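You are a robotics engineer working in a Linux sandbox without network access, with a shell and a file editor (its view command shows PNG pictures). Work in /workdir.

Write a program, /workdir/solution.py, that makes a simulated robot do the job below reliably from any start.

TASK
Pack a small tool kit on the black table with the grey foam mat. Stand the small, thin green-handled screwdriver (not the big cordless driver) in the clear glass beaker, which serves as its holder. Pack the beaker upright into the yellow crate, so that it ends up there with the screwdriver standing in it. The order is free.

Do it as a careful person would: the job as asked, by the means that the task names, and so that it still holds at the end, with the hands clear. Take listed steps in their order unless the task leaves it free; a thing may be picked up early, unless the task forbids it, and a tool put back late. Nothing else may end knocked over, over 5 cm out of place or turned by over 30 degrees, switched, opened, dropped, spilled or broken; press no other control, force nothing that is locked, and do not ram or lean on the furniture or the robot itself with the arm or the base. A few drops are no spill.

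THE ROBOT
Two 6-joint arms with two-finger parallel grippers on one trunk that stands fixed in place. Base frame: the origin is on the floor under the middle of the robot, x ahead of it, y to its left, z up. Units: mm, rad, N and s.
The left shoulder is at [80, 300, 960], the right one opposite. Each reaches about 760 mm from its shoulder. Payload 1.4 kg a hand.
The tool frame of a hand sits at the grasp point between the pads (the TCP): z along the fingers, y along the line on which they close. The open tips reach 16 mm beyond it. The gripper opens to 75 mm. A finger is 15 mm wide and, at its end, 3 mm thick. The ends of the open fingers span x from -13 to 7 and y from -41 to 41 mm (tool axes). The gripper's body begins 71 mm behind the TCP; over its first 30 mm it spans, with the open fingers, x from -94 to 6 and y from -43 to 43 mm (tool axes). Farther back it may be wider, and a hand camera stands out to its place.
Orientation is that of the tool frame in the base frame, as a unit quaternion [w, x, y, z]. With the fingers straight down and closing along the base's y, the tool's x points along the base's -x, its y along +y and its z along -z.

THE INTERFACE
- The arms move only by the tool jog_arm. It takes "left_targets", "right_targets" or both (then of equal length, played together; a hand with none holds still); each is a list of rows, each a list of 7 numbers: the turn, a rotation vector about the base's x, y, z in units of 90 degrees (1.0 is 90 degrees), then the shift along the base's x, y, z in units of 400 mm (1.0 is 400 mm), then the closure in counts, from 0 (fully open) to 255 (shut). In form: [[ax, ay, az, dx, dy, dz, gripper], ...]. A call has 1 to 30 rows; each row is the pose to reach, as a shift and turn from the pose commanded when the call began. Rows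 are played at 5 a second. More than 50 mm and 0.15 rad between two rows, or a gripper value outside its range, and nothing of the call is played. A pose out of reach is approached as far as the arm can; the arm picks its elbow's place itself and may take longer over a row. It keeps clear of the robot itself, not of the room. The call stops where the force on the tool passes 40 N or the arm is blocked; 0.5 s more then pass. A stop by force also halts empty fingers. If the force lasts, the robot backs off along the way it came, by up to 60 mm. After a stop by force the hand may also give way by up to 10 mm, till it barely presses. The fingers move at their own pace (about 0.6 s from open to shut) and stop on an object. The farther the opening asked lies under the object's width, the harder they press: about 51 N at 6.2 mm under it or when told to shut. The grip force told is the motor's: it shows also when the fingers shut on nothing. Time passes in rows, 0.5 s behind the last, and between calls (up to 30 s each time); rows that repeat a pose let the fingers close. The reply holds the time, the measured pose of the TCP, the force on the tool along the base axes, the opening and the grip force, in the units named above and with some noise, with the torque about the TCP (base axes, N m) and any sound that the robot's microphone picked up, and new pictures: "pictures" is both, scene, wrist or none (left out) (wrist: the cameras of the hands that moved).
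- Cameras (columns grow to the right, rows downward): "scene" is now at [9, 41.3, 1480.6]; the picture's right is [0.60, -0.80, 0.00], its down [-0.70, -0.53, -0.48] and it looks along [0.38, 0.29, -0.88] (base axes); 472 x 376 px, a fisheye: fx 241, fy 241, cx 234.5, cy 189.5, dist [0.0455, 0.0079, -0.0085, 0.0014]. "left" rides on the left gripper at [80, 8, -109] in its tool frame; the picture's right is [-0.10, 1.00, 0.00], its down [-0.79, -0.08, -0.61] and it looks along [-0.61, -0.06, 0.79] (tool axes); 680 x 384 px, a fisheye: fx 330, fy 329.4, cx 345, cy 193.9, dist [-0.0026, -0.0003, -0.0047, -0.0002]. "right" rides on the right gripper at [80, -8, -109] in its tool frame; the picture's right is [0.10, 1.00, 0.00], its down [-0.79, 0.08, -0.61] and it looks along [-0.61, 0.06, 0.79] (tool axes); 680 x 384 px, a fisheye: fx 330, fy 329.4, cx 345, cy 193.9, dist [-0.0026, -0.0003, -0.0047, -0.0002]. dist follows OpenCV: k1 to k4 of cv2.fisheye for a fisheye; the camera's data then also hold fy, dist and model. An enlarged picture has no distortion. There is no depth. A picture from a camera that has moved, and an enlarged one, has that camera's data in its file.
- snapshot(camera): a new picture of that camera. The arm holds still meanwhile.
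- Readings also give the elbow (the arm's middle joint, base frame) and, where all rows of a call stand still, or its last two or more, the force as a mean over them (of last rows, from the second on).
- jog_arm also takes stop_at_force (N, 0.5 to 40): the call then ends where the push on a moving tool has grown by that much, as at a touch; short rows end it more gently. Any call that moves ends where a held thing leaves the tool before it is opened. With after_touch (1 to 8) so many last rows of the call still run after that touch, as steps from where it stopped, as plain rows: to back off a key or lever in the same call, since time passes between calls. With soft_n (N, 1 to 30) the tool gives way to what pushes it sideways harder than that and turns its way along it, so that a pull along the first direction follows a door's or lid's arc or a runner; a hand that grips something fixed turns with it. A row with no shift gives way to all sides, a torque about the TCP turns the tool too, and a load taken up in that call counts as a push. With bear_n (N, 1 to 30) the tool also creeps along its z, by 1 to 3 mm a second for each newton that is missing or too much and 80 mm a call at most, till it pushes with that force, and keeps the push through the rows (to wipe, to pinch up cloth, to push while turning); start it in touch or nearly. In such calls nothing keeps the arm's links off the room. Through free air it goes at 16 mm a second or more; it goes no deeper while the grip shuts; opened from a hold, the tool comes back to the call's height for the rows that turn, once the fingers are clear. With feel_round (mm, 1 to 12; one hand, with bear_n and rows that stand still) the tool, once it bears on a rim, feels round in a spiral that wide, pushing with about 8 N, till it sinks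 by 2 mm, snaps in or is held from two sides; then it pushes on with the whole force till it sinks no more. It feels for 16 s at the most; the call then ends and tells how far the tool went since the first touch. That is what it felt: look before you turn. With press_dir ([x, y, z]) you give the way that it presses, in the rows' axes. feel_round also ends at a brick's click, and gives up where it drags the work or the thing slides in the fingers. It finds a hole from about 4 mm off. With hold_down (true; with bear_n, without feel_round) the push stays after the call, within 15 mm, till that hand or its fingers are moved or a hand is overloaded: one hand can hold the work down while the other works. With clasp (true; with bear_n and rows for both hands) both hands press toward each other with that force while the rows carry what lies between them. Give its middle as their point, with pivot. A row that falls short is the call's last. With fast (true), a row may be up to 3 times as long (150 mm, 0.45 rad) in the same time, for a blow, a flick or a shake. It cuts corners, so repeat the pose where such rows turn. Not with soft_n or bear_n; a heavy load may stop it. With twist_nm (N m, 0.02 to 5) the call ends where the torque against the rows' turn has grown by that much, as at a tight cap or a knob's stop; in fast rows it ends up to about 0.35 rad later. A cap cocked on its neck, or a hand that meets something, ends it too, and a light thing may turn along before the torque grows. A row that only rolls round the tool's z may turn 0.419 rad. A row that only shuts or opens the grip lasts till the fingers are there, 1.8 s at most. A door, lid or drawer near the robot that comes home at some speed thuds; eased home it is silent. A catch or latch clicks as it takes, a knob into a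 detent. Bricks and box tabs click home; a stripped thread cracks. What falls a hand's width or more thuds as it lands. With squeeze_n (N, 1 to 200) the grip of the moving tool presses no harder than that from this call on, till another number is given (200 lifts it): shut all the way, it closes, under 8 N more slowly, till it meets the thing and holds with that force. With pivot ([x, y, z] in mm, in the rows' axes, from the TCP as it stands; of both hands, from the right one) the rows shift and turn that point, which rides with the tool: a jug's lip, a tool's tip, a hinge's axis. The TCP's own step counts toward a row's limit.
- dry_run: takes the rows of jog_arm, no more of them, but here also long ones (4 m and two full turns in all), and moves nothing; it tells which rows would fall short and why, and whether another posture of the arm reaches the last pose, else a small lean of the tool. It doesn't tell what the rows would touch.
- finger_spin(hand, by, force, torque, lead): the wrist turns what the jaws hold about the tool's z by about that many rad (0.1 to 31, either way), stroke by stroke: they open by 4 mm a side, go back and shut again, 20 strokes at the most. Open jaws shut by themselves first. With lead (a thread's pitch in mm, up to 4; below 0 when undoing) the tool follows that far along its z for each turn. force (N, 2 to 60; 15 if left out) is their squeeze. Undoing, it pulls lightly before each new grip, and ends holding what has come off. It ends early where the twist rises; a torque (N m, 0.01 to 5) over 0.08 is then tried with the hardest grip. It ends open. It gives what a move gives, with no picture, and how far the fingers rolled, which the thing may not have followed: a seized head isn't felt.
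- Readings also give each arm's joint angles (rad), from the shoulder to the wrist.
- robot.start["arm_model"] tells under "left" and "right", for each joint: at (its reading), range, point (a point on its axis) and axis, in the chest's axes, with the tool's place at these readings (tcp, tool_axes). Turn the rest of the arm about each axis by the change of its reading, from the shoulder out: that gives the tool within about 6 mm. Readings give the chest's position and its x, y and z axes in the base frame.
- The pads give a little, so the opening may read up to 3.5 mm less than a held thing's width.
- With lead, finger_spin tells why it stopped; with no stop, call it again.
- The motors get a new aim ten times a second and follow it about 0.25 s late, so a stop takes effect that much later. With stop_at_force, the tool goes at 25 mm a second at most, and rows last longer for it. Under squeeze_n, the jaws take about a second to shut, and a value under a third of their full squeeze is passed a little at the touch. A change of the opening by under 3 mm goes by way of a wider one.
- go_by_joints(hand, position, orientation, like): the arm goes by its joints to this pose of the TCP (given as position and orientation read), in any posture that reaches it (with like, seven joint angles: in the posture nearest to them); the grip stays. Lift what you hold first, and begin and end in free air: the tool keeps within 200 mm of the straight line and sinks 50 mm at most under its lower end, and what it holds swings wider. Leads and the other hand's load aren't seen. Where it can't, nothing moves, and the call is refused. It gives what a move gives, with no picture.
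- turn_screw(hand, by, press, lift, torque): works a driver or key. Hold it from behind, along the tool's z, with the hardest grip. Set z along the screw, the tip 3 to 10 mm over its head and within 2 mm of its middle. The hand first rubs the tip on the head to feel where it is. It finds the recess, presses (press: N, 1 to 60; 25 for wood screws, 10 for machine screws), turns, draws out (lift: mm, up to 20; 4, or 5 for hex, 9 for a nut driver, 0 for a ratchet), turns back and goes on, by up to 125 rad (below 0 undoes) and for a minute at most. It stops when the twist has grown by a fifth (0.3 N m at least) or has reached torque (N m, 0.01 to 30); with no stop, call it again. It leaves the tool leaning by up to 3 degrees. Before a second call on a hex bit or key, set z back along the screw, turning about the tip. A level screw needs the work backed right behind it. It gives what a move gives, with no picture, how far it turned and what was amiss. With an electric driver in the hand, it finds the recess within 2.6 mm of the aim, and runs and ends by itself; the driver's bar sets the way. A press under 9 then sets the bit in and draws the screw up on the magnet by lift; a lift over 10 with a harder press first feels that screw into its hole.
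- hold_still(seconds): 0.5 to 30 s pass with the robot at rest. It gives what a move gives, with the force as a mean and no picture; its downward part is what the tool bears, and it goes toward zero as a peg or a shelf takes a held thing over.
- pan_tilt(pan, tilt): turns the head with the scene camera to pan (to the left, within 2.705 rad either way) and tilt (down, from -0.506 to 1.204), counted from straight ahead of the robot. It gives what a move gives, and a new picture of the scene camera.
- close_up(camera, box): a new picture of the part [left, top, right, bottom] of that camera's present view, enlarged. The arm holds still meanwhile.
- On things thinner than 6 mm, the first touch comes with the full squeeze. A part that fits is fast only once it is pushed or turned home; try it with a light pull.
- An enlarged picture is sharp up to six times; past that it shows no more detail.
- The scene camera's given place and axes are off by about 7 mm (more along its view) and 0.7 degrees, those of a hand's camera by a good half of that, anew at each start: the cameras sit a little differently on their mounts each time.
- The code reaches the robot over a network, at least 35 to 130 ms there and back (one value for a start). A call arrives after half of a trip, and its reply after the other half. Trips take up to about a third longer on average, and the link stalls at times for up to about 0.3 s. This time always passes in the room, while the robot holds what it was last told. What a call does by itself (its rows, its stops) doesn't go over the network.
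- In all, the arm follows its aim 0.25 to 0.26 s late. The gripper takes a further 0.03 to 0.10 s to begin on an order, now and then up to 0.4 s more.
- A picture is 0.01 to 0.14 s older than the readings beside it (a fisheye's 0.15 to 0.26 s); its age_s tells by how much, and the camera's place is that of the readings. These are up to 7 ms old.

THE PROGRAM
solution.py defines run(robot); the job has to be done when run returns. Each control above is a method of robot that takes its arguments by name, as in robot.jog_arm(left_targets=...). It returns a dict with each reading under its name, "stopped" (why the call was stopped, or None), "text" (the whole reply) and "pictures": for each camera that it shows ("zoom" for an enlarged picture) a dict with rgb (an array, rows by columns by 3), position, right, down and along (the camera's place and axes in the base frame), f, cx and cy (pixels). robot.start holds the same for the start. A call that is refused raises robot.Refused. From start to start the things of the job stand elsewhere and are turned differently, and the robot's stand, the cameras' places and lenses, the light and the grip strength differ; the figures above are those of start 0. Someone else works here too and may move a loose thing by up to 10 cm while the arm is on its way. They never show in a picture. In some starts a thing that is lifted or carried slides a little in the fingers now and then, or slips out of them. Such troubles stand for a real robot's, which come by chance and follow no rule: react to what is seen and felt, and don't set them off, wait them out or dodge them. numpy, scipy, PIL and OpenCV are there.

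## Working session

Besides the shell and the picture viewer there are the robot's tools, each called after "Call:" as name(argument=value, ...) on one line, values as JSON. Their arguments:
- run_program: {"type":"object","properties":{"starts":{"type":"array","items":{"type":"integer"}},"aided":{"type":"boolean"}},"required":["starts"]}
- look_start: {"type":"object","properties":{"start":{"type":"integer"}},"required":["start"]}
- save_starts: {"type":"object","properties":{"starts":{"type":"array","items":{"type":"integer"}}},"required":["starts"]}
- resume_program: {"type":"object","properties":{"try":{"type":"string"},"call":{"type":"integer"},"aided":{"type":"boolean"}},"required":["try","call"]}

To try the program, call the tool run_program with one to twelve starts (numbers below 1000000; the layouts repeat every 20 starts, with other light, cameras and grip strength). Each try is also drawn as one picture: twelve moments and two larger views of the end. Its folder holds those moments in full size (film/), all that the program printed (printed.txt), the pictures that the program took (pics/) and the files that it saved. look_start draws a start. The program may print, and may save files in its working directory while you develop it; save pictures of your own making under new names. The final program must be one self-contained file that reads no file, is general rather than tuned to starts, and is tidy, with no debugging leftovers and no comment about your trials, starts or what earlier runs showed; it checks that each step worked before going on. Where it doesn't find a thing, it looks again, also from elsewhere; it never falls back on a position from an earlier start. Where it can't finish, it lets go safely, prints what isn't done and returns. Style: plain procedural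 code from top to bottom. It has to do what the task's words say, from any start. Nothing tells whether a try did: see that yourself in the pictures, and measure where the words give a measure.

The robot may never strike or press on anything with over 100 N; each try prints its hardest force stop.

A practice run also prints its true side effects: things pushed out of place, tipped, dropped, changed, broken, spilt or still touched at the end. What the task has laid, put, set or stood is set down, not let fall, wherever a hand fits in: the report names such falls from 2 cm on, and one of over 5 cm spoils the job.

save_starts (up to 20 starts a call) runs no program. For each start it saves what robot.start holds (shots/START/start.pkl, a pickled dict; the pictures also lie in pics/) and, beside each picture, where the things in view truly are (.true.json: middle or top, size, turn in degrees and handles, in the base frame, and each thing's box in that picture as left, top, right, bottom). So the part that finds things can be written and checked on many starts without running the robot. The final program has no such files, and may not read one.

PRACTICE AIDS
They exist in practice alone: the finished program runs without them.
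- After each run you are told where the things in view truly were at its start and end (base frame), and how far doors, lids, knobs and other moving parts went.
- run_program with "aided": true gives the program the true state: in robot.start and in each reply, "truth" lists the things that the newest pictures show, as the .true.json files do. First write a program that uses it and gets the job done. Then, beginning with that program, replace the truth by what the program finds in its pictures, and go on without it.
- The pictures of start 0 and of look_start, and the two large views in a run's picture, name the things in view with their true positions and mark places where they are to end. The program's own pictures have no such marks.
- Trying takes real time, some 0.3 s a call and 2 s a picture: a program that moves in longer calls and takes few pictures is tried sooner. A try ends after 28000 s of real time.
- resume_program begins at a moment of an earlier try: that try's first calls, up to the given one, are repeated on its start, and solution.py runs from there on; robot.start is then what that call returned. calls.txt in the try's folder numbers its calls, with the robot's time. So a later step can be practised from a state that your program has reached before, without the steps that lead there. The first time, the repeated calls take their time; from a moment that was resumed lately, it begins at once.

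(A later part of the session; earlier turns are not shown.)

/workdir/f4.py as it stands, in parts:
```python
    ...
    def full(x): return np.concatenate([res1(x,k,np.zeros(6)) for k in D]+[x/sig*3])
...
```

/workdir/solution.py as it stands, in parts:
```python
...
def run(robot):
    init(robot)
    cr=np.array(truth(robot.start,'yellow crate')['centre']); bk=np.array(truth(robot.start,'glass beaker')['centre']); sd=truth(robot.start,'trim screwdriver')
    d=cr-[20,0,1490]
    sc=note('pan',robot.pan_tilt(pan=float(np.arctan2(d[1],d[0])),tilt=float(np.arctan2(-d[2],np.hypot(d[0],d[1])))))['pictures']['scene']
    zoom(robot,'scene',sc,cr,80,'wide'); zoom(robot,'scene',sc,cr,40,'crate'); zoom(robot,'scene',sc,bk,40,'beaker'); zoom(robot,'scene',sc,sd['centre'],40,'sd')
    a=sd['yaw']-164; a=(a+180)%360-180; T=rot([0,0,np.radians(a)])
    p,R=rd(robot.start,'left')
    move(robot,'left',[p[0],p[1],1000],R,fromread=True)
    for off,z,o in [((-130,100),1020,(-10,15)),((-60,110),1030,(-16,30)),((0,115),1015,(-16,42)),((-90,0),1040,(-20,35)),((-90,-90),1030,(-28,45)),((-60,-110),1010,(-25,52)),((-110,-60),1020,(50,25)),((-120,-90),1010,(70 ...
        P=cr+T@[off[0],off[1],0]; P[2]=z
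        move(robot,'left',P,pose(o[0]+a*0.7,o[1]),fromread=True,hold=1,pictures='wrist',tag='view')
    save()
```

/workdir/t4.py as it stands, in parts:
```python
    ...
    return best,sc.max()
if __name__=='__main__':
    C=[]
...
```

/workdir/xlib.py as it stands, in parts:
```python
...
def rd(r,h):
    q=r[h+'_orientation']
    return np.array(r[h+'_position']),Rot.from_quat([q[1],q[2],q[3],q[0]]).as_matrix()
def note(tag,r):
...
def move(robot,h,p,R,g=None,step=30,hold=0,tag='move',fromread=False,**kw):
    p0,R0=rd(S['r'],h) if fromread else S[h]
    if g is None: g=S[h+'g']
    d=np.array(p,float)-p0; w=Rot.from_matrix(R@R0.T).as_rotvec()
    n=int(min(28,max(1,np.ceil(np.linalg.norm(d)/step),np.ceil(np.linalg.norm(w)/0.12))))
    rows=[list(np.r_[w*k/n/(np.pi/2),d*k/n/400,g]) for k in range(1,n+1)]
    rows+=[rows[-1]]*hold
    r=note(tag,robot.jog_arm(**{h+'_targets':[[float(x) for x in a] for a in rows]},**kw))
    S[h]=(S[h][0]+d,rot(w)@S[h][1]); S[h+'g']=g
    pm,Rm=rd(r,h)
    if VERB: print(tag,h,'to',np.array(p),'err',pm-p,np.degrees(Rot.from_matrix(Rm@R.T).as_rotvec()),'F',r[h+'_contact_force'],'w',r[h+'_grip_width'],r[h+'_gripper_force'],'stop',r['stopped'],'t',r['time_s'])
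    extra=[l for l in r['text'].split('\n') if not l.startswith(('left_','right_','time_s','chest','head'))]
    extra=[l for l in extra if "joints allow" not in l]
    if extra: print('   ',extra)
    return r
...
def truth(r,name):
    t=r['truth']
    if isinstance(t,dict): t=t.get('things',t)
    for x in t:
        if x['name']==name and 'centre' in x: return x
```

```bash
mkdir -p /workdir/src; cd /workdir/src; cat > a_base.py <<'E'
"""Pack the glass beaker into the yellow crate and stand the small screwdriver in it, tip down.

The scene camera finds the things, and its frame is the working frame. The crate, whose shape is
known, is the landmark by which a hand's camera tells where that hand truly is. Lengths are in mm.
"""
import cv2
import numpy as np
from scipy.ndimage import map_coordinates
from scipy.optimize import least_squares
from scipy.spatial.transform import Rotation

UP = np.array([0.0, 0.0, 1.0])
HANDS = ("left", "right")

BENCH_HEIGHT = 890.0            # rough; the crate's apparent size gives the mat's real height
MAT_THICKNESS = 8.0
CRATE_HALF = np.array([55.2, 70.1])
CRATE_CORNER, CRATE_HEIGHT, CRATE_WALL = 12.5, 70.0, 4.0
BEAKER_RADIUS, BEAKER_HEIGHT, BEAKER_WALL = 30.0, 75.0, 3.0
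HANDLE_RADIUS = 6.5
TO_TIP, TO_CAP, TO_END = 46.5, 32.0, 41.5       # from the middle of the screwdriver's green part
SAFE_HEIGHT = 100.0             # over the mat, for everything that travels
FULL_OPENING, NARROW_OPENING = 75.0, 27.0

# A finger in the tool frame, y counted from its pad: the corners of its end, and the edges that
# the hand's camera sees against the background.
FINGER_END = np.array([[7.0, 0.0, 12.5], [-7.0, 0.0, 16.0]])
FINGER_EDGES = np.array([[[-7.1, 0.0, 14.9], [-39.9, 0.0, -34.3]],
                         [[1.9, 9.1, -6.4], [6.9, 1.4, 11.8]],
                         [[5.6, 19.1, -42.5], [2.1, 8.2, -6.0]]])

world = {}
arms = {}


# ---------------------------------------------------------------- geometry

def turn(vector):
    return Rotation.from_rotvec(vector).as_matrix()


def turn_between(start, end):
    return Rotation.from_matrix(end @ np.swapaxes(start, -1, -2)).as_rotvec()


def unit(vector):
    return vector / (np.linalg.norm(vector, axis=-1, keepdims=True) + 1e-12)


def heading(yaw):
    return np.stack([np.cos(yaw), np.sin(yaw), np.zeros_like(yaw)], -1)


def azimuth(vector):
    return np.arctan2(vector[..., 1], vector[..., 0])


def apply(rotation, vector):
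    return np.einsum("...ij,...j->...i", rotation, vector)


def combinations(*values):
    return [grid.ravel() for grid in np.meshgrid(*values, indexing="ij")]


def attitude(yaw, lean, bank=0.0):
    """Tool axes for fingers that point down, leaning toward the heading yaw, banked about it."""
    x, y, z = np.eye(3)
    yaw, lean, bank = (np.asarray(angle, float)[..., None] for angle in (yaw, lean, bank))
    return turn(yaw * z) @ turn(bank * x) @ turn(-lean * y) @ np.diag([-1.0, 1.0, -1.0])


def circle(radius, count):
    return radius * heading(np.linspace(0, 2 * np.pi, count, endpoint=False))


def crate_points(place, yaw):
    """Points whose convex hull is the crate's outside."""
    angles = (np.arange(4)[:, None] + np.linspace(0, 1, 5)).ravel() * np.pi / 2
    signs = np.repeat([[1, 1], [-1, 1], [-1, -1], [1, -1]], 5, axis=0)
    corners = np.c_[signs * (CRATE_HALF - CRATE_CORNER), np.zeros(20)]
    rings = ((1.2, CRATE_HEIGHT), (0.0, CRATE_HEIGHT - 1.2), (0.2, 5.8), (1.3, 3.3), (3.7, 2.3))
    points = [corners + (CRATE_CORNER - inset) * heading(angles) + z * UP for inset, z in rings]
    return np.vstack(points) @ turn(yaw * UP).T + place


def outside_crate(points):
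    """Level distance of points from the crate's outer wall, negative within it."""
    local = np.abs((points - world["crate"]) @ turn(world["crate_yaw"] * UP))[..., :2]
    over = local - (CRATE_HALF - CRATE_CORNER)
    return np.linalg.norm(np.maximum(over, 0), axis=-1) + np.minimum(over.max(-1), 0) - CRATE_CORNER


def finger_points(opening):
    """Points along the edges of the two wedge-shaped fingers, in the tool frame."""
    ends = [[7, 0, 12.5], [7, 3, 12.5], [-7, 0, 16], [-7, 3, 16], [0, 3, 14]]
    roots = [[3, 0, -57], [3, 33, -57], [-56, 0, -57], [-56, 33, -57], [-26, 33, -57]]
    one = np.linspace(ends, roots, 11).reshape(-1, 3) + [0, opening / 2, 0]
    return np.vstack([one, one * [1, -1, 1]])


def hand_points(hand, opening):
    """Points on the fingers, the gripper's body, the wrist and the camera on its stalk."""
    body = np.stack(combinations([-94, -60, -25, 6], [-43, -22, 0, 22, 43], [-71, -101]), -1)
    wrist = np.vstack([circle(45, 8) + [-44, 0, z] for z in (-150, -200)])
    lens = np.array([80.0, 8.0 if hand == "left" else -8.0, -109.0])
    housing = lens + np.stack(combinations([-8, 20], [-13, 13], [-20, 8]), -1)
    stalk = np.linspace(lens + [0, 0, -5], [0, 0, -115], 8)
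    return np.vstack([finger_points(opening), body, wrist, housing, stalk])


# ---------------------------------------------------------------- cameras

def project(camera, points):
    offset = np.atleast_2d(points) - camera["position"]
    x, y, z = offset @ camera["right"], offset @ camera["down"], offset @ camera["along"]
    if camera.get("model") == "fisheye":
        radius = np.hypot(x, y) + 1e-9
        angle = np.arctan2(radius, z)
        scale = angle * np.polyval(np.r_[camera["dist"][::-1], 1], angle ** 2) / radius
    else:
        scale = 1 / np.maximum(z, 1e-3)
    return np.stack([camera["f"] * x * scale + camera["cx"],
                     camera.get("fy", camera["f"]) * y * scale + camera["cy"]], -1)


def rays(camera, pixels):
    pixels = np.atleast_2d(pixels)
    x = (pixels[:, 0] - camera["cx"]) / camera["f"]
    y = (pixels[:, 1] - camera["cy"]) / camera.get("fy", camera["f"])
    z = np.ones(len(x))
    if camera.get("model") == "fisheye":
        radius = angle = np.hypot(x, y) + 1e-9
        for _ in range(6):
            angle = radius / np.polyval(np.r_[camera["dist"][::-1], 1], angle ** 2)
        x, y, z = x / radius * np.sin(angle), y / radius * np.sin(angle), np.cos(angle)
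    return unit(np.c_[x, y, z] @ np.array([camera["right"], camera["down"], camera["along"]]))


def on_level(camera, pixels, height):
    directions = rays(camera, pixels)
    reach = (height - camera["position"][2]) / np.minimum(directions[:, 2], -1e-3)
    return camera["position"] + reach[:, None] * directions


def moved_camera(camera, rotation, shift):
    moved = dict(camera, position=rotation @ camera["position"] + shift)
    moved.update({axis: rotation @ camera[axis] for axis in ("right", "down", "along")})
    return moved


def level_grid(middle, half, step):
    span = np.arange(-half, half + step / 2, step)
    x, y = np.meshgrid(span, span, indexing="ij")
    return middle + np.stack([x, y, np.zeros_like(x)], -1)


def sample(camera, image, points, outside=0):
    """The image's values where the camera sees a grid of points."""
    pixels = project(camera, points).astype(np.float32)
    return cv2.remap(image, pixels, None, cv2.INTER_LINEAR, borderValue=outside)


def close_up(robot, name, view, point, half):
    """An enlarged picture round a point; view is that camera's plain picture."""
    size = np.array(view["rgb"].shape[1::-1])
    middle = np.clip(project(view, point)[0], half, size - half - 1)
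    box = [int(edge) for edge in np.r_[middle - half, middle + half]]
    return robot.close_up(camera=name, box=box)["pictures"]["zoom"]


def scene_close_up(robot, point, half):
    return close_up(robot, "scene", world["view"], point, half)


def balanced(camera):
    """The picture with the colour cast taken out."""
    image = camera["rgb"].astype(np.float32)
    pixels = image[::3, ::3].reshape(-1, 3)
    pixels = pixels[(pixels.min(1) > 30) & (pixels.max(1) < 245)]
    tints = pixels / pixels.mean(1, keepdims=True)
    greys = tints[np.abs(tints - 1).max(1) < 0.25]
    return image / np.median(greys, 0) if len(greys) > 100 else image


def log_brightness(camera, blur):
    return np.log(cv2.GaussianBlur(camera["rgb"].astype(np.float32).mean(2), (0, 0), blur) + 12)


def grown(mask, by):
    disc = cv2.getStructuringElement(cv2.MORPH_ELLIPSE, (2 * by + 1, 2 * by + 1))
    return cv2.dilate(mask.astype(np.uint8), disc) > 0


def blobs(mask, least):
    """The mask's connected parts of at least so many pixels, the largest first."""
    _, labels, stats, _ = cv2.connectedComponentsWithStats(mask.astype(np.uint8))
    order = 1 + np.argsort(-stats[1:, cv2.CC_STAT_AREA])
    return [labels == label for label in order[:12] if stats[label, cv2.CC_STAT_AREA] >= least]


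def pixels_of(mask):
    return np.argwhere(mask)[:, ::-1].astype(float)


def silhouette(camera, points):
    mask = np.zeros(camera["rgb"].shape[:2], np.uint8)
    pixels = np.clip(project(camera, points), -3000, 3000)
    cv2.fillConvexPoly(mask, cv2.convexHull(pixels.round().astype(np.int32)), 1)
    return mask > 0


def yellow(image):
    """Yellow, including the paler sheen of walls seen at a slant."""
    red, green, blue = cv2.split(cv2.GaussianBlur(image, (0, 0), 0.8))
    hue = (green > 0.58 * red) & (green < red)
    deep = hue & (blue < 0.5 * green) & (green - blue > 12)
    return hue & (blue < 0.84 * green) & (green - blue > 7) & grown(deep, 12)


def dark_green(image):
    """The handle's bluish green, unlike the lime of the cordless driver."""
    red, green, blue = cv2.split(cv2.GaussianBlur(image, (0, 0), 0.8))
    return (green > 1.2 * red) & (green - red > 9) & (green > 1.06 * blue) & (blue > 0.92 * red)

E
cat > b_see.py <<'E'

# ---------------------------------------------------------------- finding the things

def yellow_outline(camera, hidden=None):
    """Sub-pixel points on the outline of the picture's large yellow parts."""
    image = balanced(camera)
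    parts = blobs(cv2.morphologyEx(yellow(image).astype(np.uint8), cv2.MORPH_OPEN, np.ones((3, 3))), 400)
    if not parts:
        return np.zeros((0, 2))
    mask = np.any([part for part in parts if part.sum() > 0.15 * parts[0].sum()], 0).astype(np.uint8)
    contours = cv2.findContours(mask, cv2.RETR_EXTERNAL, cv2.CHAIN_APPROX_NONE)[0]
    points = np.vstack(contours)[::2, 0]
    usable = np.zeros(mask.shape, bool)
    usable[6:-6, 6:-6] = True
    if hidden is not None:
        usable &= ~hidden
    points = points[usable[points[:, 1], points[:, 0]]]
    slope = np.dstack(np.gradient(cv2.GaussianBlur(mask.astype(np.float32), (0, 0), 2.5))[::-1])
    outward = -unit(slope[points[:, 1], points[:, 0]])
    chroma = cv2.GaussianBlur(image[..., :2].mean(2) - image[..., 2], (0, 0), 0.6)
    steps = np.arange(-3.5, 3.6, 0.5)
    across = points[:, None] + steps[:, None] * outward[:, None]
    fall = np.maximum(-np.diff(map_coordinates(chroma, [across[..., 1], across[..., 0]], order=1)), 0) ** 2
    return points + (fall @ (steps[:-1] + 0.25) / (fall.sum(1) + 1e-9))[:, None] * outward


def outline_gaps(camera, pixels, points):
    """How many pixels each given pixel lies outside the silhouette of the points' convex hull."""
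    sights = unit(points - camera["position"])
    middle = unit(sights.mean(0))
    side = unit(np.cross(middle, camera["down"]))
    flat = np.c_[sights @ side, sights @ np.cross(middle, side)] / np.maximum(sights @ middle, 0.05)[:, None]
    hull = sights[cv2.convexHull(flat.astype(np.float32), returnPoints=False)[:, 0]]
    normals = unit(np.cross(hull, np.roll(hull, -1, 0)))
    normals *= -np.sign(normals @ middle)[:, None]
    return (rays(camera, pixels) @ normals.T).max(1) * camera["f"]


def softened(gaps, scale):
    """Residuals in which outliers count little."""
    return np.sign(gaps) * scale * np.sqrt(np.log1p((gaps / scale) ** 2))


def fit_crate(camera, height, height_doubt):
    """The crate's place and yaw in a close-up, and the number of outline points that agree."""
    outline = yellow_outline(camera)
    if len(outline) < 60:
        return None, None, 0
    middle = on_level(camera, outline.mean(0), height + CRATE_HEIGHT / 2)[0]

    def residuals(x, scale):
        gaps = outline_gaps(camera, outline, crate_points(x[:3], x[3]))
        return np.r_[softened(gaps, scale), (x[2] - height) / height_doubt]

    fits = []
    for yaw in np.radians([0, 45, 90, 135]):
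        x = np.r_[middle[:2], height, yaw]
        for scale in (8.0, 2.5, 0.8):
            x = least_squares(residuals, x, args=(scale,), x_scale=[1, 1, 1, 0.02], max_nfev=30).x
        fits.append((x[:3], x[3], int(np.sum(np.abs(residuals(x, 100.0)) < 1.5))))
    return max(fits, key=lambda fit: fit[2])


def find_crate(robot):
    """Turn the head to the crate and measure it; the head is left there."""
    for pan in (0.3, -0.5, 1.0):
        wide = robot.pan_tilt(pan=pan, tilt=0.85)["pictures"]["scene"]
        places = [on_level(wide, pixels_of(part).mean(0), BENCH_HEIGHT + CRATE_HEIGHT / 2)[0]
                  for part in blobs(yellow(balanced(wide)), 150)]
        for place in [place for place in places if np.hypot(*place[:2]) < 1000][:3]:
            sight = place - wide["position"]
            tilt = min(1.15, np.arctan2(-sight[2], np.hypot(*sight[:2])))
            world["view"] = robot.pan_tilt(pan=float(azimuth(sight)), tilt=float(tilt))["pictures"]["scene"]
            crate, yaw, agreeing = fit_crate(scene_close_up(robot, place, 45), BENCH_HEIGHT, 20.0)
            if agreeing > 150:
                world.update(crate=crate, crate_yaw=yaw, mat=crate[2])
                return True
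    return False


def crate_stayed(camera):
    """Whether what a scene close-up shows of the crate still lies where it was."""
    outline = yellow_outline(camera)
    if len(outline) < 40:
        return False
    gaps = outline_gaps(camera, outline, crate_points(world["crate"], world["crate_yaw"]))
    return np.mean(gaps > 4) < 0.15 and np.sum(np.abs(gaps) < 2.5) > 25


def refind_crate(robot):
    """Measure the crate anew with the head as it stands."""
    near = on_level(world["view"], project(world["view"], world["crate"]), world["mat"])[0]
    for half in (48, 75):
        crate, yaw, agreeing = fit_crate(scene_close_up(robot, near + 35 * UP, half), world["mat"], 0.05)
        if agreeing > 6000 / half:
            world.update(crate=crate, crate_yaw=yaw)
            return True
    return False


def map_table(camera):
    """Find the mat's near edge and the free strip before it, and bound the height of the clutter."""
    step, half = 3.0, 420.0
    grid = level_grid(world["crate"], half, step)
    top = sample(camera, balanced(camera), grid)
    light = top.mean(2)
    plain = (np.ptp(top, axis=2) < 0.2 * light + 6) & (light > 0)
    plain &= cv2.morphologyEx(cv2.medianBlur(light, 3), cv2.MORPH_GRADIENT, np.ones((3, 3))) < 0.25 * light + 6
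    around = plain & (np.abs(outside_crate(grid) - 70) < 60)
    mat_light = np.percentile(light[around], 75)
    grey = plain & (light > 0.62 * mat_light) & (light < 1.3 * mat_light)
    black = plain & (light < 0.62 * mat_light)

    def bands(mask, yaw):
        depth = (grid - world["crate"]) @ heading(yaw)
        beside = np.abs((grid - world["crate"]) @ heading(yaw + np.pi / 2)) < 280
        index = ((depth[beside] + 2 * half) / step).astype(int)
        count = int(4 * half / step)
        return np.bincount(index, mask[beside], count) / np.maximum(np.bincount(index, None, count), 1)

    best = (-np.inf,)
    for yaw in azimuth(world["crate"]) + np.radians(np.arange(-60, 61, 1.0)):
        greys, blacks = bands(grey, yaw), bands(black, yaw)
        for edge in range(int((2 * half - 250) / step), int(2 * half / step)):
            contrast = greys[edge + 5:edge + 14].mean() + blacks[edge - 24:edge - 1].mean() \
                + 0.5 * greys[edge:edge + 5].mean() - 0.5 * greys[edge - 5:edge].mean()
            if contrast > best[0]:
                best = (contrast, yaw, edge, blacks)
    _, yaw, edge, blacks = best
    width = 3 + np.argmax(np.r_[blacks[edge - 3:edge - 45:-1], 0] < 0.6)
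    origin = world["crate"] + (edge * step - 2 * half) * heading(yaw)
    inward, along = (grid - origin) @ heading(yaw), (grid - origin) @ heading(yaw + np.pi / 2)
    near_mat = np.any(blobs(grey & (inward > 10) & (inward < 250), 150) or [grey], 0)
    sides = np.percentile(along[near_mat], [0.3, 99.7])
    on_mat = (inward > 18) & (along > sides[0] + 10) & (along < sides[1] - 10)
    strip = (inward < -6) & (inward > 6 - width * step)

    taken = ((on_mat & ~grey) | (strip & ~black) | yellow(top)).astype(np.uint8)
    taken = cv2.morphologyEx(taken, cv2.MORPH_OPEN, np.ones((3, 3)))
    standing, heights = taken > 0, np.zeros(light.shape, np.float32)
    eye = camera["position"]
    for height in range(5, 55, 5):
        behind = eye + (grid - eye) * (eye[2] - world["mat"]) / (eye[2] - world["mat"] - height)
        index = np.clip(np.round((behind - grid[0, 0])[..., :2] / step).astype(int), 0, len(grid) - 1)
        heights[standing] = height
        standing &= taken[index[..., 0], index[..., 1]] > 0
    heights[outside_crate(grid) < 3] = 0
    world.update(edge=origin, edge_yaw=yaw, strip_width=width * step, sides=sides,
                 clutter=cv2.dilate(heights, np.ones((3, 3))), map_corner=grid[0, 0], map_step=step)


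def table_place(points):
    """Points as (distance inward of the mat's near edge, distance along it)."""
    offset = points - world["edge"]
    return offset @ heading(world["edge_yaw"]), offset @ heading(world["edge_yaw"] + np.pi / 2)


def ground_under(point):
    if outside_crate(point) < 0:
        return world["mat"] + CRATE_WALL
    return world["mat"] - (MAT_THICKNESS if table_place(point)[0] < 0 else 0.0)


def clutter_at(points):
    index = np.round((points - world["map_corner"])[..., :2] / world["map_step"]).astype(int)
    index = np.clip(index, 0, len(world["clutter"]) - 1)
    return world["clutter"][index[..., 0], index[..., 1]]


def ring_scores(camera, middle, half, step, radius, angles):
    """For a level grid of centres, the share of a circle's arc that shows as a thin dark line."""
    sight = middle - camera["position"]
    stretch = np.linalg.norm(sight) / max(abs(sight[2]), 1.0)
    top = sample(camera, log_brightness(camera, 0.6), level_grid(middle, half + radius + 14, step))
    centres = level_grid(middle, half, step)
    size, mid = (len(centres), len(centres)), (len(top) - 1) / 2
    total = np.zeros(size, np.float32)
    for angle in angles:
        out, round_ = heading(angle), heading(angle + np.pi / 2)
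        off = angle - azimuth(sight)
        gap = min(12.0, 1.9 * np.hypot(stretch * np.cos(off), np.sin(off)))
        inner, line, outer = (
            sum(cv2.getRectSubPix(top, size, tuple(mid + (reach * out + slide * round_)[1::-1] / step))
                for slide in (-1.2, 0.0, 1.2)) / 3
            for reach in (radius - gap, radius, radius + gap))
        total += np.clip((np.minimum(inner, outer) - line) / 0.06, -0.3, 1.0)
    return centres, total / len(angles)


def rim_candidates(camera, middle, half, step, count):
    """The likeliest centres of the beaker's rim at the height of middle, with their scores."""
    centres, scores = ring_scores(camera, middle, half, step, BEAKER_RADIUS - 1.2,
                                  np.linspace(0, 2 * np.pi, 72, endpoint=False))
    found = []
    for _ in range(count):
        index = np.unravel_index(scores.argmax(), scores.shape)
        found.append((centres[index], float(scores[index])))
        scores[np.linalg.norm(centres - centres[index], axis=-1) < 20] = -1
    return found


def find_beaker(robot):
    """The middle of the standing beaker's foot, or None."""
    rim = world["crate"] + BEAKER_HEIGHT * UP
    centre, score = rim_candidates(scene_close_up(robot, rim, 36), rim + CRATE_WALL * UP, 42, 0.5, 1)[0]
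    if score > 0.55 and outside_crate(centre) < -BEAKER_RADIUS + 4:
        return centre - BEAKER_HEIGHT * UP
    best = (None, 0.4)
    for aside in (0, -200, 200):
        middle = rim + aside * heading(world["edge_yaw"] + np.pi / 2)
        for rough, _ in rim_candidates(scene_close_up(robot, middle, 75), middle, 250, 1.0, 3):
            rough[2] = ground_under(rough) + BEAKER_HEIGHT
            found = rim_candidates(scene_close_up(robot, rough, 34), rough, 14, 0.5, 1)[0]
            best = max(best, found, key=lambda candidate: candidate[1])
            if best[1] > 0.6:
                return best[0] - BEAKER_HEIGHT * UP
    return None if best[0] is None else best[0] - BEAKER_HEIGHT * UP


def lying_driver(camera, near, reach):
    """The screwdriver lying near a point at that height: its green middle and the way to its tip."""
    step = 0.75
    grid = level_grid(near, reach + 50, step)
    top = sample(camera, balanced(camera), grid)
    gold = yellow(top)
    for part in blobs(dark_green(top), 180 / step ** 2):
        points = grid[part]
        middle = points.mean(0)
        spread, axes = np.linalg.eigh(np.cov(points[:, :2].T))
        if np.linalg.norm(middle - near) > reach or not 30 < np.sqrt(12 * spread[1]) < 70:
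            continue
        axis = np.r_[axes[:, 1], 0]
        ends = [gold[np.linalg.norm(grid - (middle + sign * TO_CAP * axis), axis=-1) < 6].mean() for sign in (1, -1)]
        if max(ends) > 0.3:
            return middle, axis * (1 if ends[1] > ends[0] else -1)
    return None


def find_driver(robot, wide):
    """The lying screwdriver, looked for in a wide close-up and measured in a narrow one."""
    for part in blobs(dark_green(balanced(wide)), 25)[:4]:
        pixel = pixels_of(part).mean(0)
        rough = on_level(wide, pixel, world["mat"] + HANDLE_RADIUS)[0]
        rough = on_level(wide, pixel, ground_under(rough) + HANDLE_RADIUS)[0]
        driver = lying_driver(scene_close_up(robot, rough, 34), rough, 25)
        if driver is not None:
            return driver
    return None


def driver_stands_in_beaker(robot):
    """Whether the handle and the cap show where they would with the screwdriver leaning in the beaker."""
    foot = world["beaker"]
    camera = scene_close_up(robot, foot + 50 * UP, 30)
    glass = np.vstack([circle(BEAKER_RADIUS + 4, 24) + foot + z * UP for z in (0, BEAKER_HEIGHT + 12)])
    green = dark_green(balanced(camera)) & silhouette(camera, glass)
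    return green.sum() > 40

E
cat > c_arm.py <<'E'

# ---------------------------------------------------------------- the arms

def set_up_arm(start, hand):
    model = start["arm_model"][hand]
    joints = [i for i, axis in enumerate(model["axis"]) if np.any(axis)]
    chest, chest_axes = np.array(start["chest position"]), np.array(start["chest axes"])
    arm = {key: np.array(model[key], float)[joints] for key in ("at", "range", "point", "axis")}
    arm.update(joints=joints, point=arm["point"] @ chest_axes + chest, axis=unit(arm["axis"] @ chest_axes),
               tcp=np.array(model["tcp"]) @ chest_axes + chest,
               tool=Rotation.from_matrix((np.array(model["tool_axes"]) @ chest_axes).T).as_matrix(),
               reading=start, closure=0.0, load=np.zeros((0, 3)), parked=False, sighted=False,
               mount=np.zeros(3), mount_score=0.4, error=np.zeros(9),
               doubt=np.diag(np.r_[np.radians([0.7, 0.7, 1.0, 3.0, 3.0, 3.0]), 12.0, 12.0, 12.0] ** 2))
    arms[hand] = arm


def forward(hand, joints, error=None):
    """Tool positions, axes and Jacobians for rows of joint readings.

    The error holds six joint offsets and a shift; left out, it is the arm's present estimate."""
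    arm = arms[hand]
    error = arm["error"] if error is None else error
    angles = np.atleast_2d(joints) + error[:6] - arm["at"]
    rotation, shift = np.tile(np.eye(3), (len(angles), 1, 1)), np.zeros((len(angles), 3))
    points, axes = [], []
    for angle, point, axis in zip(angles.T, arm["point"], arm["axis"]):
        points.append(rotation @ point + shift)
        axes.append(rotation @ axis)
        rotation = rotation @ turn(angle[:, None] * axis)
        shift = points[-1] - rotation @ point
    position = rotation @ arm["tcp"] + shift
    axes = np.stack(axes, 1)
    jacobian = np.dstack([np.cross(axes, position[:, None] - np.stack(points, 1)), axes])
    return position + error[6:], rotation @ arm["tool"], jacobian.transpose(0, 2, 1)


def inverse(hand, positions, rotations, seed=None):
    """Joint readings for rows of poses, and the room (rad) that each leaves to the arm's limits."""
    low, high = arms[hand]["range"].T.copy()
    low[2] = 0.4                                     # the elbow stays bent
    positions, rotations = np.atleast_2d(positions), rotations.reshape(-1, 3, 3)
    joints = np.tile([0.0, 0.8, 1.1, 0.9, 1.57, 0.0] if seed is None else seed, (len(positions), 1))
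    weights = np.array([1, 1, 1, 200, 200, 200])
    for _ in range(24):
        position, rotation, jacobian = forward(hand, joints)
        miss = np.c_[positions - position, turn_between(rotation, rotations)] * weights
        jacobian = jacobian * weights[:, None]
        back = jacobian.transpose(0, 2, 1)
        change = np.linalg.solve(back @ jacobian + 60 * np.eye(6), back @ miss[..., None])[..., 0]
        change /= np.maximum(1, np.abs(change).max(1, keepdims=True) / 0.4)
        joints = np.clip(joints + change, low, high)
    room = np.minimum(joints - low, high - joints) * [1, 1, 0.35, 1, 1, 1]
    return joints, np.where(np.linalg.norm(miss, axis=1) < 1.0, room.min(1), -1.0)


def read_pose(hand):
    reading = arms[hand]["reading"]
    w, x, y, z = reading[hand + "_orientation"]
    return np.array(reading[hand + "_position"]), Rotation.from_quat([x, y, z, w]).as_matrix()


def read_joints(hand):
    return np.array(arms[hand]["reading"][hand + "_joint angles"])[arms[hand]["joints"]]


def read_opening(hand):
    return arms[hand]["reading"][hand + "_grip_width"]


def true_pose(hand, error=None):
    """The tool's pose as read, corrected by the arm's error."""
    position, rotation = read_pose(hand)
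    plain, true = forward(hand, read_joints(hand), np.zeros(9)), forward(hand, read_joints(hand), error)
    return position + true[0][0] - plain[0][0], true[1][0] @ plain[1][0].T @ rotation


def present_joints(hand):
    return inverse(hand, *true_pose(hand), seed=read_joints(hand))[0][0]


def jog(robot, hand, rows, **options):
    arm = arms[hand]
    targets = [[float(value) for value in row] + [arm["closure"]] for row in rows]
    arm["reading"] = robot.jog_arm(**{hand + "_targets": targets}, **options)
    return not arm["reading"]["stopped"]


def follow(robot, hand, waypoints, pace=24.0, **options):
    """Pass through joint waypoints, the first being the present one, at pace mm a row.

    Returns False if the arm was stopped on the way."""
    path = np.vstack([np.linspace(a, b, 8, endpoint=False) for a, b in zip(waypoints, waypoints[1:])]
                     + [waypoints[-1]])
    positions, rotations, _ = forward(hand, path, np.zeros(9))
    lengths = np.maximum(np.linalg.norm(np.diff(positions, axis=0), axis=1),
                         260 * np.linalg.norm(turn_between(rotations[:-1], rotations[1:]), axis=1))
    covered = np.r_[0, np.cumsum(lengths + 1e-6)]
    marks = np.linspace(0, covered[-1], int(np.ceil(covered[-1] / pace)) + 1)
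    path = np.array([np.interp(np.r_[marks, [covered[-1]] * 2], covered, angles) for angles in path.T]).T
    positions, rotations, _ = forward(hand, path, np.zeros(9))
    arms[hand]["parked"] = False
    for first in range(0, len(path) - 1, 30):
        part = slice(first + 1, first + 31)
        rows = np.c_[turn_between(rotations[first], rotations[part]) / (np.pi / 2),
                     (positions[part] - positions[first]) / 400]
        if not jog(robot, hand, rows, **options):
            return False
    return True


def move_straight(robot, hand, position, rotation, pace=15.0, **options):
    start, start_rotation = true_pose(hand)
    shares = np.linspace(0, 1, 6)[:, None]
    rotations = turn(shares * turn_between(start_rotation, rotation)) @ start_rotation
    waypoints = inverse(hand, start + shares * (position - start), rotations, seed=read_joints(hand))[0]
    return follow(robot, hand, waypoints, pace, **options)


def settle(robot, hand, position, rotation, within=2.0):
    """Move to a pose and take up what the soft joints leave over."""
    for _ in range(5):
        now, now_rotation = true_pose(hand)
        if np.linalg.norm(position - now) < within and np.linalg.norm(turn_between(now_rotation, rotation)) < 0.03:
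            break
        if not move_straight(robot, hand, position, rotation):
            return False
    return True


def raised(hand, joints):
    """Rows of joint readings with the shoulder lifted till hand and load are at the safe height."""
    joints = np.array(joints, float, ndmin=2)
    points = np.vstack([hand_points(hand, FULL_OPENING), arms[hand]["load"]])
    for _ in range(8):
        positions, rotations, _ = forward(hand, joints)
        lowest = positions[:, 2] + (rotations[:, 2] @ points.T).min(1)
        joints[:, 1] -= np.clip((world["mat"] + SAFE_HEIGHT - lowest) / 600, 0, 0.08)
    return joints


def travel(robot, hand, goal, descend=True):
    """Go to the goal's joint readings by way of the safe height."""
    start = present_joints(hand)
    waypoints = [start, *raised(hand, np.linspace(start, goal, 12))] + ([goal] if descend else [])
    return follow(robot, hand, waypoints)


def park(robot, hand, swing=0.0):
    """Draw the arm back over its own base, out of the scene camera's way."""
    arm = arms[hand]
    if arm["parked"] and not swing:
        return
    goal = np.array([arm["at"][0] + swing, 0.0, 1.85, 1.3, 1.57, arm["at"][5]])
    arm["parked"] = travel(robot, hand, goal, descend=False) and not swing


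def set_opening(robot, hand, opening, **options):
    arms[hand]["closure"] = float(np.clip(255 * (1 - opening / FULL_OPENING), 0, 255))
    jog(robot, hand, np.zeros((3, 6)), **options)
    return read_opening(hand)


# ---------------------------------------------------------------- the hands' cameras

def on_tool(hand, camera):
    """A picture of the hand's camera, with its place in the tool frame as the readings give it."""
    position, rotation = read_pose(hand)
    return moved_camera(camera, rotation.T, -rotation.T @ position)


def mounted(hand, camera):
    return moved_camera(camera, np.eye(3), arms[hand]["mount"])


def in_world(hand, camera, error=None):
    position, rotation = true_pose(hand, error)
    return moved_camera(mounted(hand, camera), rotation, position)


def hand_picture(robot, hand):
    reply = robot.snapshot(camera=hand)
    return on_tool(hand, reply["pictures"][hand])


def fit_mount(hand, camera):
    """Tell from the fingers' outline how the camera sits on its mount, if they show better than before."""
    edges = FINGER_EDGES + [0, read_opening(hand) / 2, 0]
    points = np.linspace(edges[:, 0], edges[:, 1], 16)[1:-1].reshape(-1, 3)
    ways = np.tile(edges[:, 1] - edges[:, 0], (14, 1))
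    points, ways = np.vstack([points, points * [1, -1, 1]]), np.vstack([ways, ways * [1, -1, 1]])
    tangents = unit(project(camera, points + 0.01 * ways) - project(camera, points))
    outward = np.sign(points[:, 1:2]) * np.c_[-tangents[:, 1], tangents[:, 0]]
    shift = np.zeros(3)
    for step, count, blur in ((1.5, 8, 2.5), (0.5, 4, 1.2), (0.2, 3, 1.0)):
        shifts = shift + np.stack(combinations(*[step * np.arange(-count, count + 1)] * 3), -1)
        pixels = project(camera, points - shifts[:, None])
        down, right = (map_coordinates(slope, [pixels[..., 1], pixels[..., 0]], order=1)
                       for slope in np.gradient(blur * log_brightness(camera, blur)))
        scores = np.tanh((right * outward[:, 0] + down * outward[:, 1]) / 0.25).mean(1)
        shift = shifts[scores.argmax()]
    if scores.max() > arms[hand]["mount_score"]:
        arms[hand].update(mount=shift, mount_score=scores.max())


def behind_fingers(hand, camera):
    fingers = finger_points(read_opening(hand))
    mask = np.any([silhouette(mounted(hand, camera), finger) for finger in np.split(fingers, 2)], 0)
    mask[int(0.74 * len(mask)):] = True
    return grown(mask, 8)


def sight_crate(hand, camera):
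    """Update the arm's error from the crate's outline in the hand's picture, if that fits."""
    arm = arms[hand]
    outline = yellow_outline(camera, behind_fingers(hand, camera))
    if len(outline) < 60:
        return False
    crate = crate_points(world["crate"], world["crate_yaw"])
    drift = np.r_[np.radians([0.05, 0.05, 0.05, 0.4, 0.4, 0.4]), 1.2, 1.2, 1.2]
    spread = np.linalg.cholesky(arm["doubt"] + np.diag(drift ** 2))

    def gaps(x):
        return outline_gaps(in_world(hand, camera, arm["error"] + spread @ x), outline, crate)

    def residuals(x, scale):
        return np.r_[softened(gaps(x), scale) * np.sqrt(40 / len(outline)) / scale, x]

    x = np.zeros(9)
    for scale in (10.0, 3.0, 1.2, 0.6):
        fit = least_squares(residuals, x, args=(scale,), diff_step=None, max_nfev=15)
        x = fit.x
    if np.mean(np.abs(gaps(x)) < 1.5) < 0.6 or np.linalg.norm(x) > 6:
        return False
    arm.update(error=arm["error"] + spread @ x, doubt=spread @ np.linalg.inv(fit.jac.T @ fit.jac) @ spread.T)
    return True


def get_bearings(robot, hand):
    """Show the crate to the hand's camera, once, to learn where that hand truly is."""
    arm = arms[hand]
    if arm["sighted"]:
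        return True
    set_opening(robot, hand, FULL_OPENING)
    toward = world["crate"] - arm["point"][0]
    yaw, distance = azimuth(toward), np.hypot(*toward[:2])
    sightings = 0
    for back, height, lean in ((150, 135, 42), (110, 150, 30), (190, 150, 35)):
        position = world["crate"] - max(back, distance - 490) * heading(yaw) + height * UP
        if not travel(robot, hand, inverse(hand, position, attitude(yaw, np.radians(lean)))[0][0]):
            return False
        jog(robot, hand, np.zeros((2, 6)))
        camera = hand_picture(robot, hand)
        fit_mount(hand, camera)
        sightings += sight_crate(hand, camera)
        if sightings == 2:
            break
    arm["sighted"] = sightings > 0 and crate_stayed(scene_close_up(robot, world["crate"] + 35 * UP, 48))
    return arm["sighted"]

E
cat > d_plan.py <<'E'

# ---------------------------------------------------------------- planning

def gap_to_wall(sideways, above):
    return np.where((sideways > 0) & (above > 0), np.hypot(sideways, above), np.maximum(sideways, above))


def clearance(points, positions, rotations, ground, beaker=None):
    """For rows of poses, how well points of the tool keep off the crate, the beaker, the ground and clutter."""
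    placed = positions[:, None] + points @ rotations.transpose(0, 2, 1)
    height = placed[..., 2] - world["mat"]
    gaps = gap_to_wall(np.abs(outside_crate(placed) + CRATE_WALL / 2) - CRATE_WALL / 2, height - CRATE_HEIGHT)
    if beaker is not None:
        radius = np.linalg.norm((placed - beaker)[..., :2], axis=-1)
        gaps = np.minimum(gaps, gap_to_wall(np.abs(radius - BEAKER_RADIUS + 1) - 1,
                                            placed[..., 2] - beaker[2] - BEAKER_HEIGHT))
    upper = points[:, 2] < -15
    gaps[:, upper] = np.minimum(gaps[:, upper], placed[:, upper, 2] - ground)
    clutter = clutter_at(placed)
    brush = np.where(clutter > 0, clutter + 6 - height, 0).clip(0, None)[:, upper].max(1)
    return np.minimum(gaps.min(1), 14.0) - 0.25 * brush


def rate_poses(hand, positions, rotations, opening, ground, beaker=None, approach=50.0):
    """Merit of rows of poses, each with a straight approach along the fingers; far below zero if out of reach."""
    points = hand_points(hand, opening)
    merit = np.full(len(positions), -100.0)
    rows = np.nonzero(np.linalg.norm(positions - arms[hand]["point"][1], axis=1) < 770)[0]
    worst = np.full(len(rows), np.inf)
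    for back in (0.0, approach):
        if not len(rows):
            return merit
        places = positions[rows] - back * rotations[rows, :, 2]
        room = inverse(hand, places, rotations[rows])[1]
        value = clearance(points, places, rotations[rows], ground, beaker) - 150 * np.maximum(0.11 - room, 0)
        rows, worst = rows[room > 0.02], np.minimum(worst, value)[room > 0.02]
    merit[rows] = worst
    return merit


def beaker_grasps(foot, yaw, lean):
    """Poses that hold a beaker standing at foot by its upper part."""
    return foot + (BEAKER_HEIGHT - 19) * UP + 2 * heading(yaw), attitude(yaw, lean)


def rate_beaker_grasps(hand, foot, leans):
    """For each lean, the best yaw at which to grasp or release a beaker at foot, and its merit."""
    aside = np.radians(np.arange(-50, 51, 5))
    lean, off = combinations(leans, aside)
    yaw = azimuth(foot - arms[hand]["point"][0]) + off
    merit = rate_poses(hand, *beaker_grasps(foot, yaw, lean), FULL_OPENING, world["mat"], approach=60.0)
    merit = (merit - 2.0 * np.abs(off)).reshape(len(leans), -1)
    return yaw.reshape(merit.shape)[np.arange(len(leans)), merit.argmax(1)], merit.max(1)


def plan_beaker():
    """The hand, yaw and lean with which to take the beaker so that it can be set into the crate."""
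    leans = np.radians(np.arange(24, 78, 2))
    options = []
    for hand in HANDS:
        yaws, taking = rate_beaker_grasps(hand, world["beaker"], leans)
        _, setting = rate_beaker_grasps(hand, world["crate"] + CRATE_WALL * UP, leans)
        merit = np.minimum(taking, setting) + 0.2 * np.maximum(taking, setting) - 4 * np.abs(leans - 0.7)
        options.append((merit.max(), hand, yaws[merit.argmax()], leans[merit.argmax()]))
    merit, *plan = max(options)
    return plan if merit > -8 else None


def driver_grasps(middle, axis, facing, lean, bank, behind):
    """Poses that pinch a lying handle with the finger ends on the ground, so far behind its green middle.

    With facing 1 the tip points to the side of the hand's camera, with -1 away from it."""
    rotations = attitude(azimuth(-facing[:, None] * axis), lean, bank)
    ends = FINGER_END @ rotations.transpose(0, 2, 1)
    weights = np.exp(-ends[..., 2] / 2)
    pinch = (ends * weights[..., None]).sum(1) / weights.sum(1, keepdims=True)
    pinch[:, 2] = ends[..., 2].min(1) + HANDLE_RADIUS
    return middle - behind[:, None] * axis - pinch, rotations


def in_hand(middle, axis, positions, rotations):
    """The screwdriver's middle and axis in the tool frames."""
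    back = np.swapaxes(rotations, -1, -2)
    return apply(back, middle - positions), apply(back, axis)


def rate_insertions(hand, middle, axis):
    """Poses that hold the screwdriver (middle and axis in the tool frame) tip down in the beaker."""
    spin, slant = combinations(np.radians(np.arange(0, 360, 12)), np.radians([-20, -10, 0, 10, 18, 26]))
    rotations = attitude(spin, np.arctan2(axis[0], axis[2]) - slant)
    down = rotations @ axis
    tip = world["beaker"] + (BEAKER_WALL + 6) * UP + 38 * down * [1, 1, 0]
    positions = tip - TO_TIP * down - rotations @ middle
    merit = rate_poses(hand, positions, rotations, NARROW_OPENING, world["mat"], world["beaker"])
    outward = np.cos(spin - azimuth(world["beaker"] - arms[hand]["point"][0]))
    return positions, rotations, merit - 8 * np.abs(slant - 0.15) + outward - 1


def insertable_grasps(hand):
    """The facings and leans of grasps from which the tip can go into the beaker, with their merits."""
    facing, lean = combinations([1.0, -1.0], np.radians(np.arange(-48, 49, 6)))
    facing, lean = facing[facing * lean < 0.05], lean[facing * lean < 0.05]
    middle, axis, zero = np.zeros(3), heading(0.0), np.zeros(len(lean))
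    held = in_hand(middle, axis, *driver_grasps(middle, axis, facing, lean, zero, zero + 24))
    merit = np.array([rate_insertions(hand, *pose)[2].max() for pose in zip(*held)])
    return facing[merit > 0], lean[merit > 0], merit[merit > 0]


def rate_driver_grasps(hand, middle, axis, facing, lean, bank, behind):
    positions, rotations = driver_grasps(middle, axis, facing, lean, bank, behind)
    ground = np.min(np.atleast_2d(middle)[:, 2]) - HANDLE_RADIUS
    merit = rate_poses(hand, positions, rotations, NARROW_OPENING, ground, world["beaker"])
    along = table_place(positions[:, None] + hand_points(hand, NARROW_OPENING) @ rotations.transpose(0, 2, 1))[1]
    beyond = np.maximum(along.max(1) - world["sides"][1], world["sides"][0] - along.min(1))
    return merit - 0.15 * np.maximum(beyond + 20, 0) - 10 * np.abs(bank)


def plan_put_down(hand, grasp, insertable):
    """Where to lay the screwdriver on the free strip so that a second grasp can stand it tip down.

    Returns the merit and the screwdriver's middle and axis there."""
    along, inward, yaw = combinations(np.arange(world["sides"][0] + 40, world["sides"][1] - 40, 15.0),
                                      -np.arange(28.0, 50.0, 10.0), np.radians(np.arange(0, 360, 8)))
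    middle = world["edge"] + along[:, None] * heading(world["edge_yaw"] + np.pi / 2) \
        + inward[:, None] * heading(world["edge_yaw"]) + (HANDLE_RADIUS - MAT_THICKNESS) * UP
    axis = heading(yaw)
    body = middle[:, None] + np.linspace(-TO_END, TO_TIP, 7)[:, None] * axis[:, None]
    depth = -table_place(body)[0]
    margin = np.minimum(depth[:, :5] - 10, world["strip_width"] - 18 - depth[:, :5]).min(1)
    free = (margin > 4) & (depth.min(1) > 8) & (clutter_at(body[:, :, None] + circle(18, 8)).max((1, 2)) == 0)
    middle, axis, margin = middle[free], axis[free], margin[free]
    if not len(middle) or not len(insertable[0]):
        return -100.0, None, None
    facing, lean, behind = (np.full(len(middle), value) for value in (grasp[0], grasp[1], grasp[3]))
    merit = rate_driver_grasps(hand, middle, axis, facing, lean, 0 * lean, behind)
    spot, way = combinations(np.argsort(-merit)[:min(250, max(1, np.sum(merit > 0)))], np.arange(len(insertable[0])))
    again = rate_driver_grasps(hand, middle[spot], axis[spot], insertable[0][way], insertable[1][way],
                               0.0 * way, 24.0 + 0 * way)
    parts = np.array([merit[spot], again, insertable[2][way]])
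    total = parts.min(0) + 0.2 * parts.sum(0) + 0.3 * np.minimum(margin[spot], 18)
    return parts.min(0)[total.argmax()], middle[spot[total.argmax()]], axis[spot[total.argmax()]]


def plan_driver():
    """The hand and the grasp (facing, lean, bank, behind) for the screwdriver, and where to lay it first, if at all."""
    middle, axis = world["driver"]
    banks = np.radians([-12.0, -6.0, 0.0, 6.0, 12.0])
    direct, indirect = [(-100.0,)], [(-100.0,)]
    insertable = {}
    for hand in HANDS:
        if np.linalg.norm(middle - arms[hand]["point"][1]) > 760:
            continue
        insertable[hand] = facings, leans, inserting = insertable_grasps(hand)
        if len(leans):
            way, bank = combinations(np.arange(len(leans)), banks)
            grasps = np.array([facings[way], leans[way], bank, 24.0 + 0 * bank])
            taking = rate_driver_grasps(hand, middle, axis, *grasps)
            merit = np.minimum(taking, inserting[way]) + 0.1 * (taking + inserting[way] - 28)
            direct.append((merit.max(), hand, tuple(grasps[:, merit.argmax()])))
        grasps = np.array(combinations([1.0, -1.0], np.radians(np.arange(-30, 55, 3)), banks, [-6.0, 2.0, 10.0, 20.0]))
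        merit = rate_driver_grasps(hand, middle, axis, *grasps) - 0.08 * np.abs(grasps[3] - 8) - 3 * np.abs(grasps[1] - 0.3)
        indirect.append((merit.max(), hand, tuple(grasps[:, merit.argmax()])))
    direct, indirect = max(direct), max(indirect)
    if direct[0] < 3 and indirect[0] > -10:
        _, hand, grasp = indirect
        merit, *spot = plan_put_down(hand, grasp, insertable[hand])
        if merit > max(direct[0] + 3, -4) or (merit > -4 and direct[0] < -4):
            return hand, grasp, spot
    return (*direct[1:], None) if direct[0] > -8 else None

E
cat > e_act.py <<'E'

# ---------------------------------------------------------------- the steps

def go_before(robot, hand, position, rotation, back):
    """Travel to so many mm before a pose, along the fingers."""
    before = position - back * rotation[:, 2]
    return travel(robot, hand, inverse(hand, before, rotation)[0][0]) and settle(robot, hand, before, rotation, 4.0)


def draw_back(robot, hand, by):
    position, rotation = true_pose(hand)
    move_straight(robot, hand, position - by * rotation[:, 2], rotation)


def touch_down(robot, hand, position, rotation):
    """Lower the hand a little past a pose at which it or its load meets the ground, and rest there lightly."""
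    move_straight(robot, hand, position - 4 * UP, rotation, pace=4.0, stop_at_force=14.0)


def pack_beaker(robot):
    """Take the beaker and set it into the crate. Returns what went wrong, or None."""
    plan = plan_beaker()
    if plan is None:
        return "the beaker is out of reach"
    if not get_bearings(robot, plan[0]):
        return "the hand's camera did not find the crate"
    hand, yaw, lean = plan_beaker() or plan
    if not get_bearings(robot, hand):
        return "the hand's camera did not find the crate"
    set_opening(robot, hand, FULL_OPENING)
    position, rotation = beaker_grasps(world["beaker"], yaw, lean)
    if not go_before(robot, hand, position, rotation, 75.0):
        return "the arm was stopped on its way to the beaker"
    camera = hand_picture(robot, hand)
    fit_mount(hand, camera)
    sight_crate(hand, camera)
    close_up(robot, hand, in_world(hand, camera), world["beaker"] + 50 * UP, 100)
    rim = world["beaker"] + BEAKER_HEIGHT * UP
    centre, score = rim_candidates(scene_close_up(robot, rim, 40), rim, 8, 0.5, 1)[0]
    if score < 0.2:
        return "the beaker is no longer where it was"
    settle(robot, hand, position - 45 * rotation[:, 2], rotation)
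    camera = hand_picture(robot, hand)
    close_up(robot, hand, in_world(hand, camera), world["beaker"] + 50 * UP, 110)
    if not (move_straight(robot, hand, position, rotation, pace=5.0, stop_at_force=18.0)
            and settle(robot, hand, position, rotation, 3.0)):
        draw_back(robot, hand, 60)
        return "the fingers met something beside the beaker"
    if not 52 < set_opening(robot, hand, 0.0, squeeze_n=20.0) < 64:
        set_opening(robot, hand, FULL_OPENING)
        draw_back(robot, hand, 60)
        return "the fingers missed the beaker"
    position, rotation = true_pose(hand)
    foot = rotation.T @ (world["beaker"] - position) * [1, 0, 1]
    arms[hand]["load"] = foot + circle(BEAKER_RADIUS, 12) @ rotation
    lean = np.arctan2(-rotation[2, 0], -rotation[2, 2])
    hand_picture(robot, hand)

    floor = world["crate"] + CRATE_WALL * UP
    rotation = attitude(rate_beaker_grasps(hand, floor, np.array([lean]))[0][0], lean)
    position = floor - rotation @ foot
    travel(robot, hand, inverse(hand, position, rotation)[0][0], descend=False)
    hand_picture(robot, hand)
    stayed = crate_stayed(scene_close_up(robot, world["crate"] + 35 * UP, 48))
    move_straight(robot, hand, position + 22 * UP, rotation, pace=8.0, stop_at_force=18.0)
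    settle(robot, hand, position + 22 * UP, rotation, 3.0)
    hand_picture(robot, hand)
    touch_down(robot, hand, position, rotation)
    set_opening(robot, hand, FULL_OPENING)
    arms[hand]["load"] = np.zeros((0, 3))
    draw_back(robot, hand, 60)
    return None


def take_driver(robot, hand, grasp):
    """Pinch the lying screwdriver. Returns its middle and axis in the tool frame, or None."""
    def pose(driver):
        positions, rotations = driver_grasps(*driver, *np.array(grasp)[:, None])
        return positions[0], rotations[0]

    driver = world["driver"]
    set_opening(robot, hand, NARROW_OPENING)
    if not go_before(robot, hand, *pose(driver), 70.0):
        return None
    for back in (35.0, 14.0, 0.0):
        camera = hand_picture(robot, hand)
        sight_crate(hand, camera)
        driver = lying_driver(in_world(hand, camera), driver[0], 22.0)
        if driver is None or driver[1] @ world["driver"][1] < 0.95:
            return None
        position, rotation = pose(driver)
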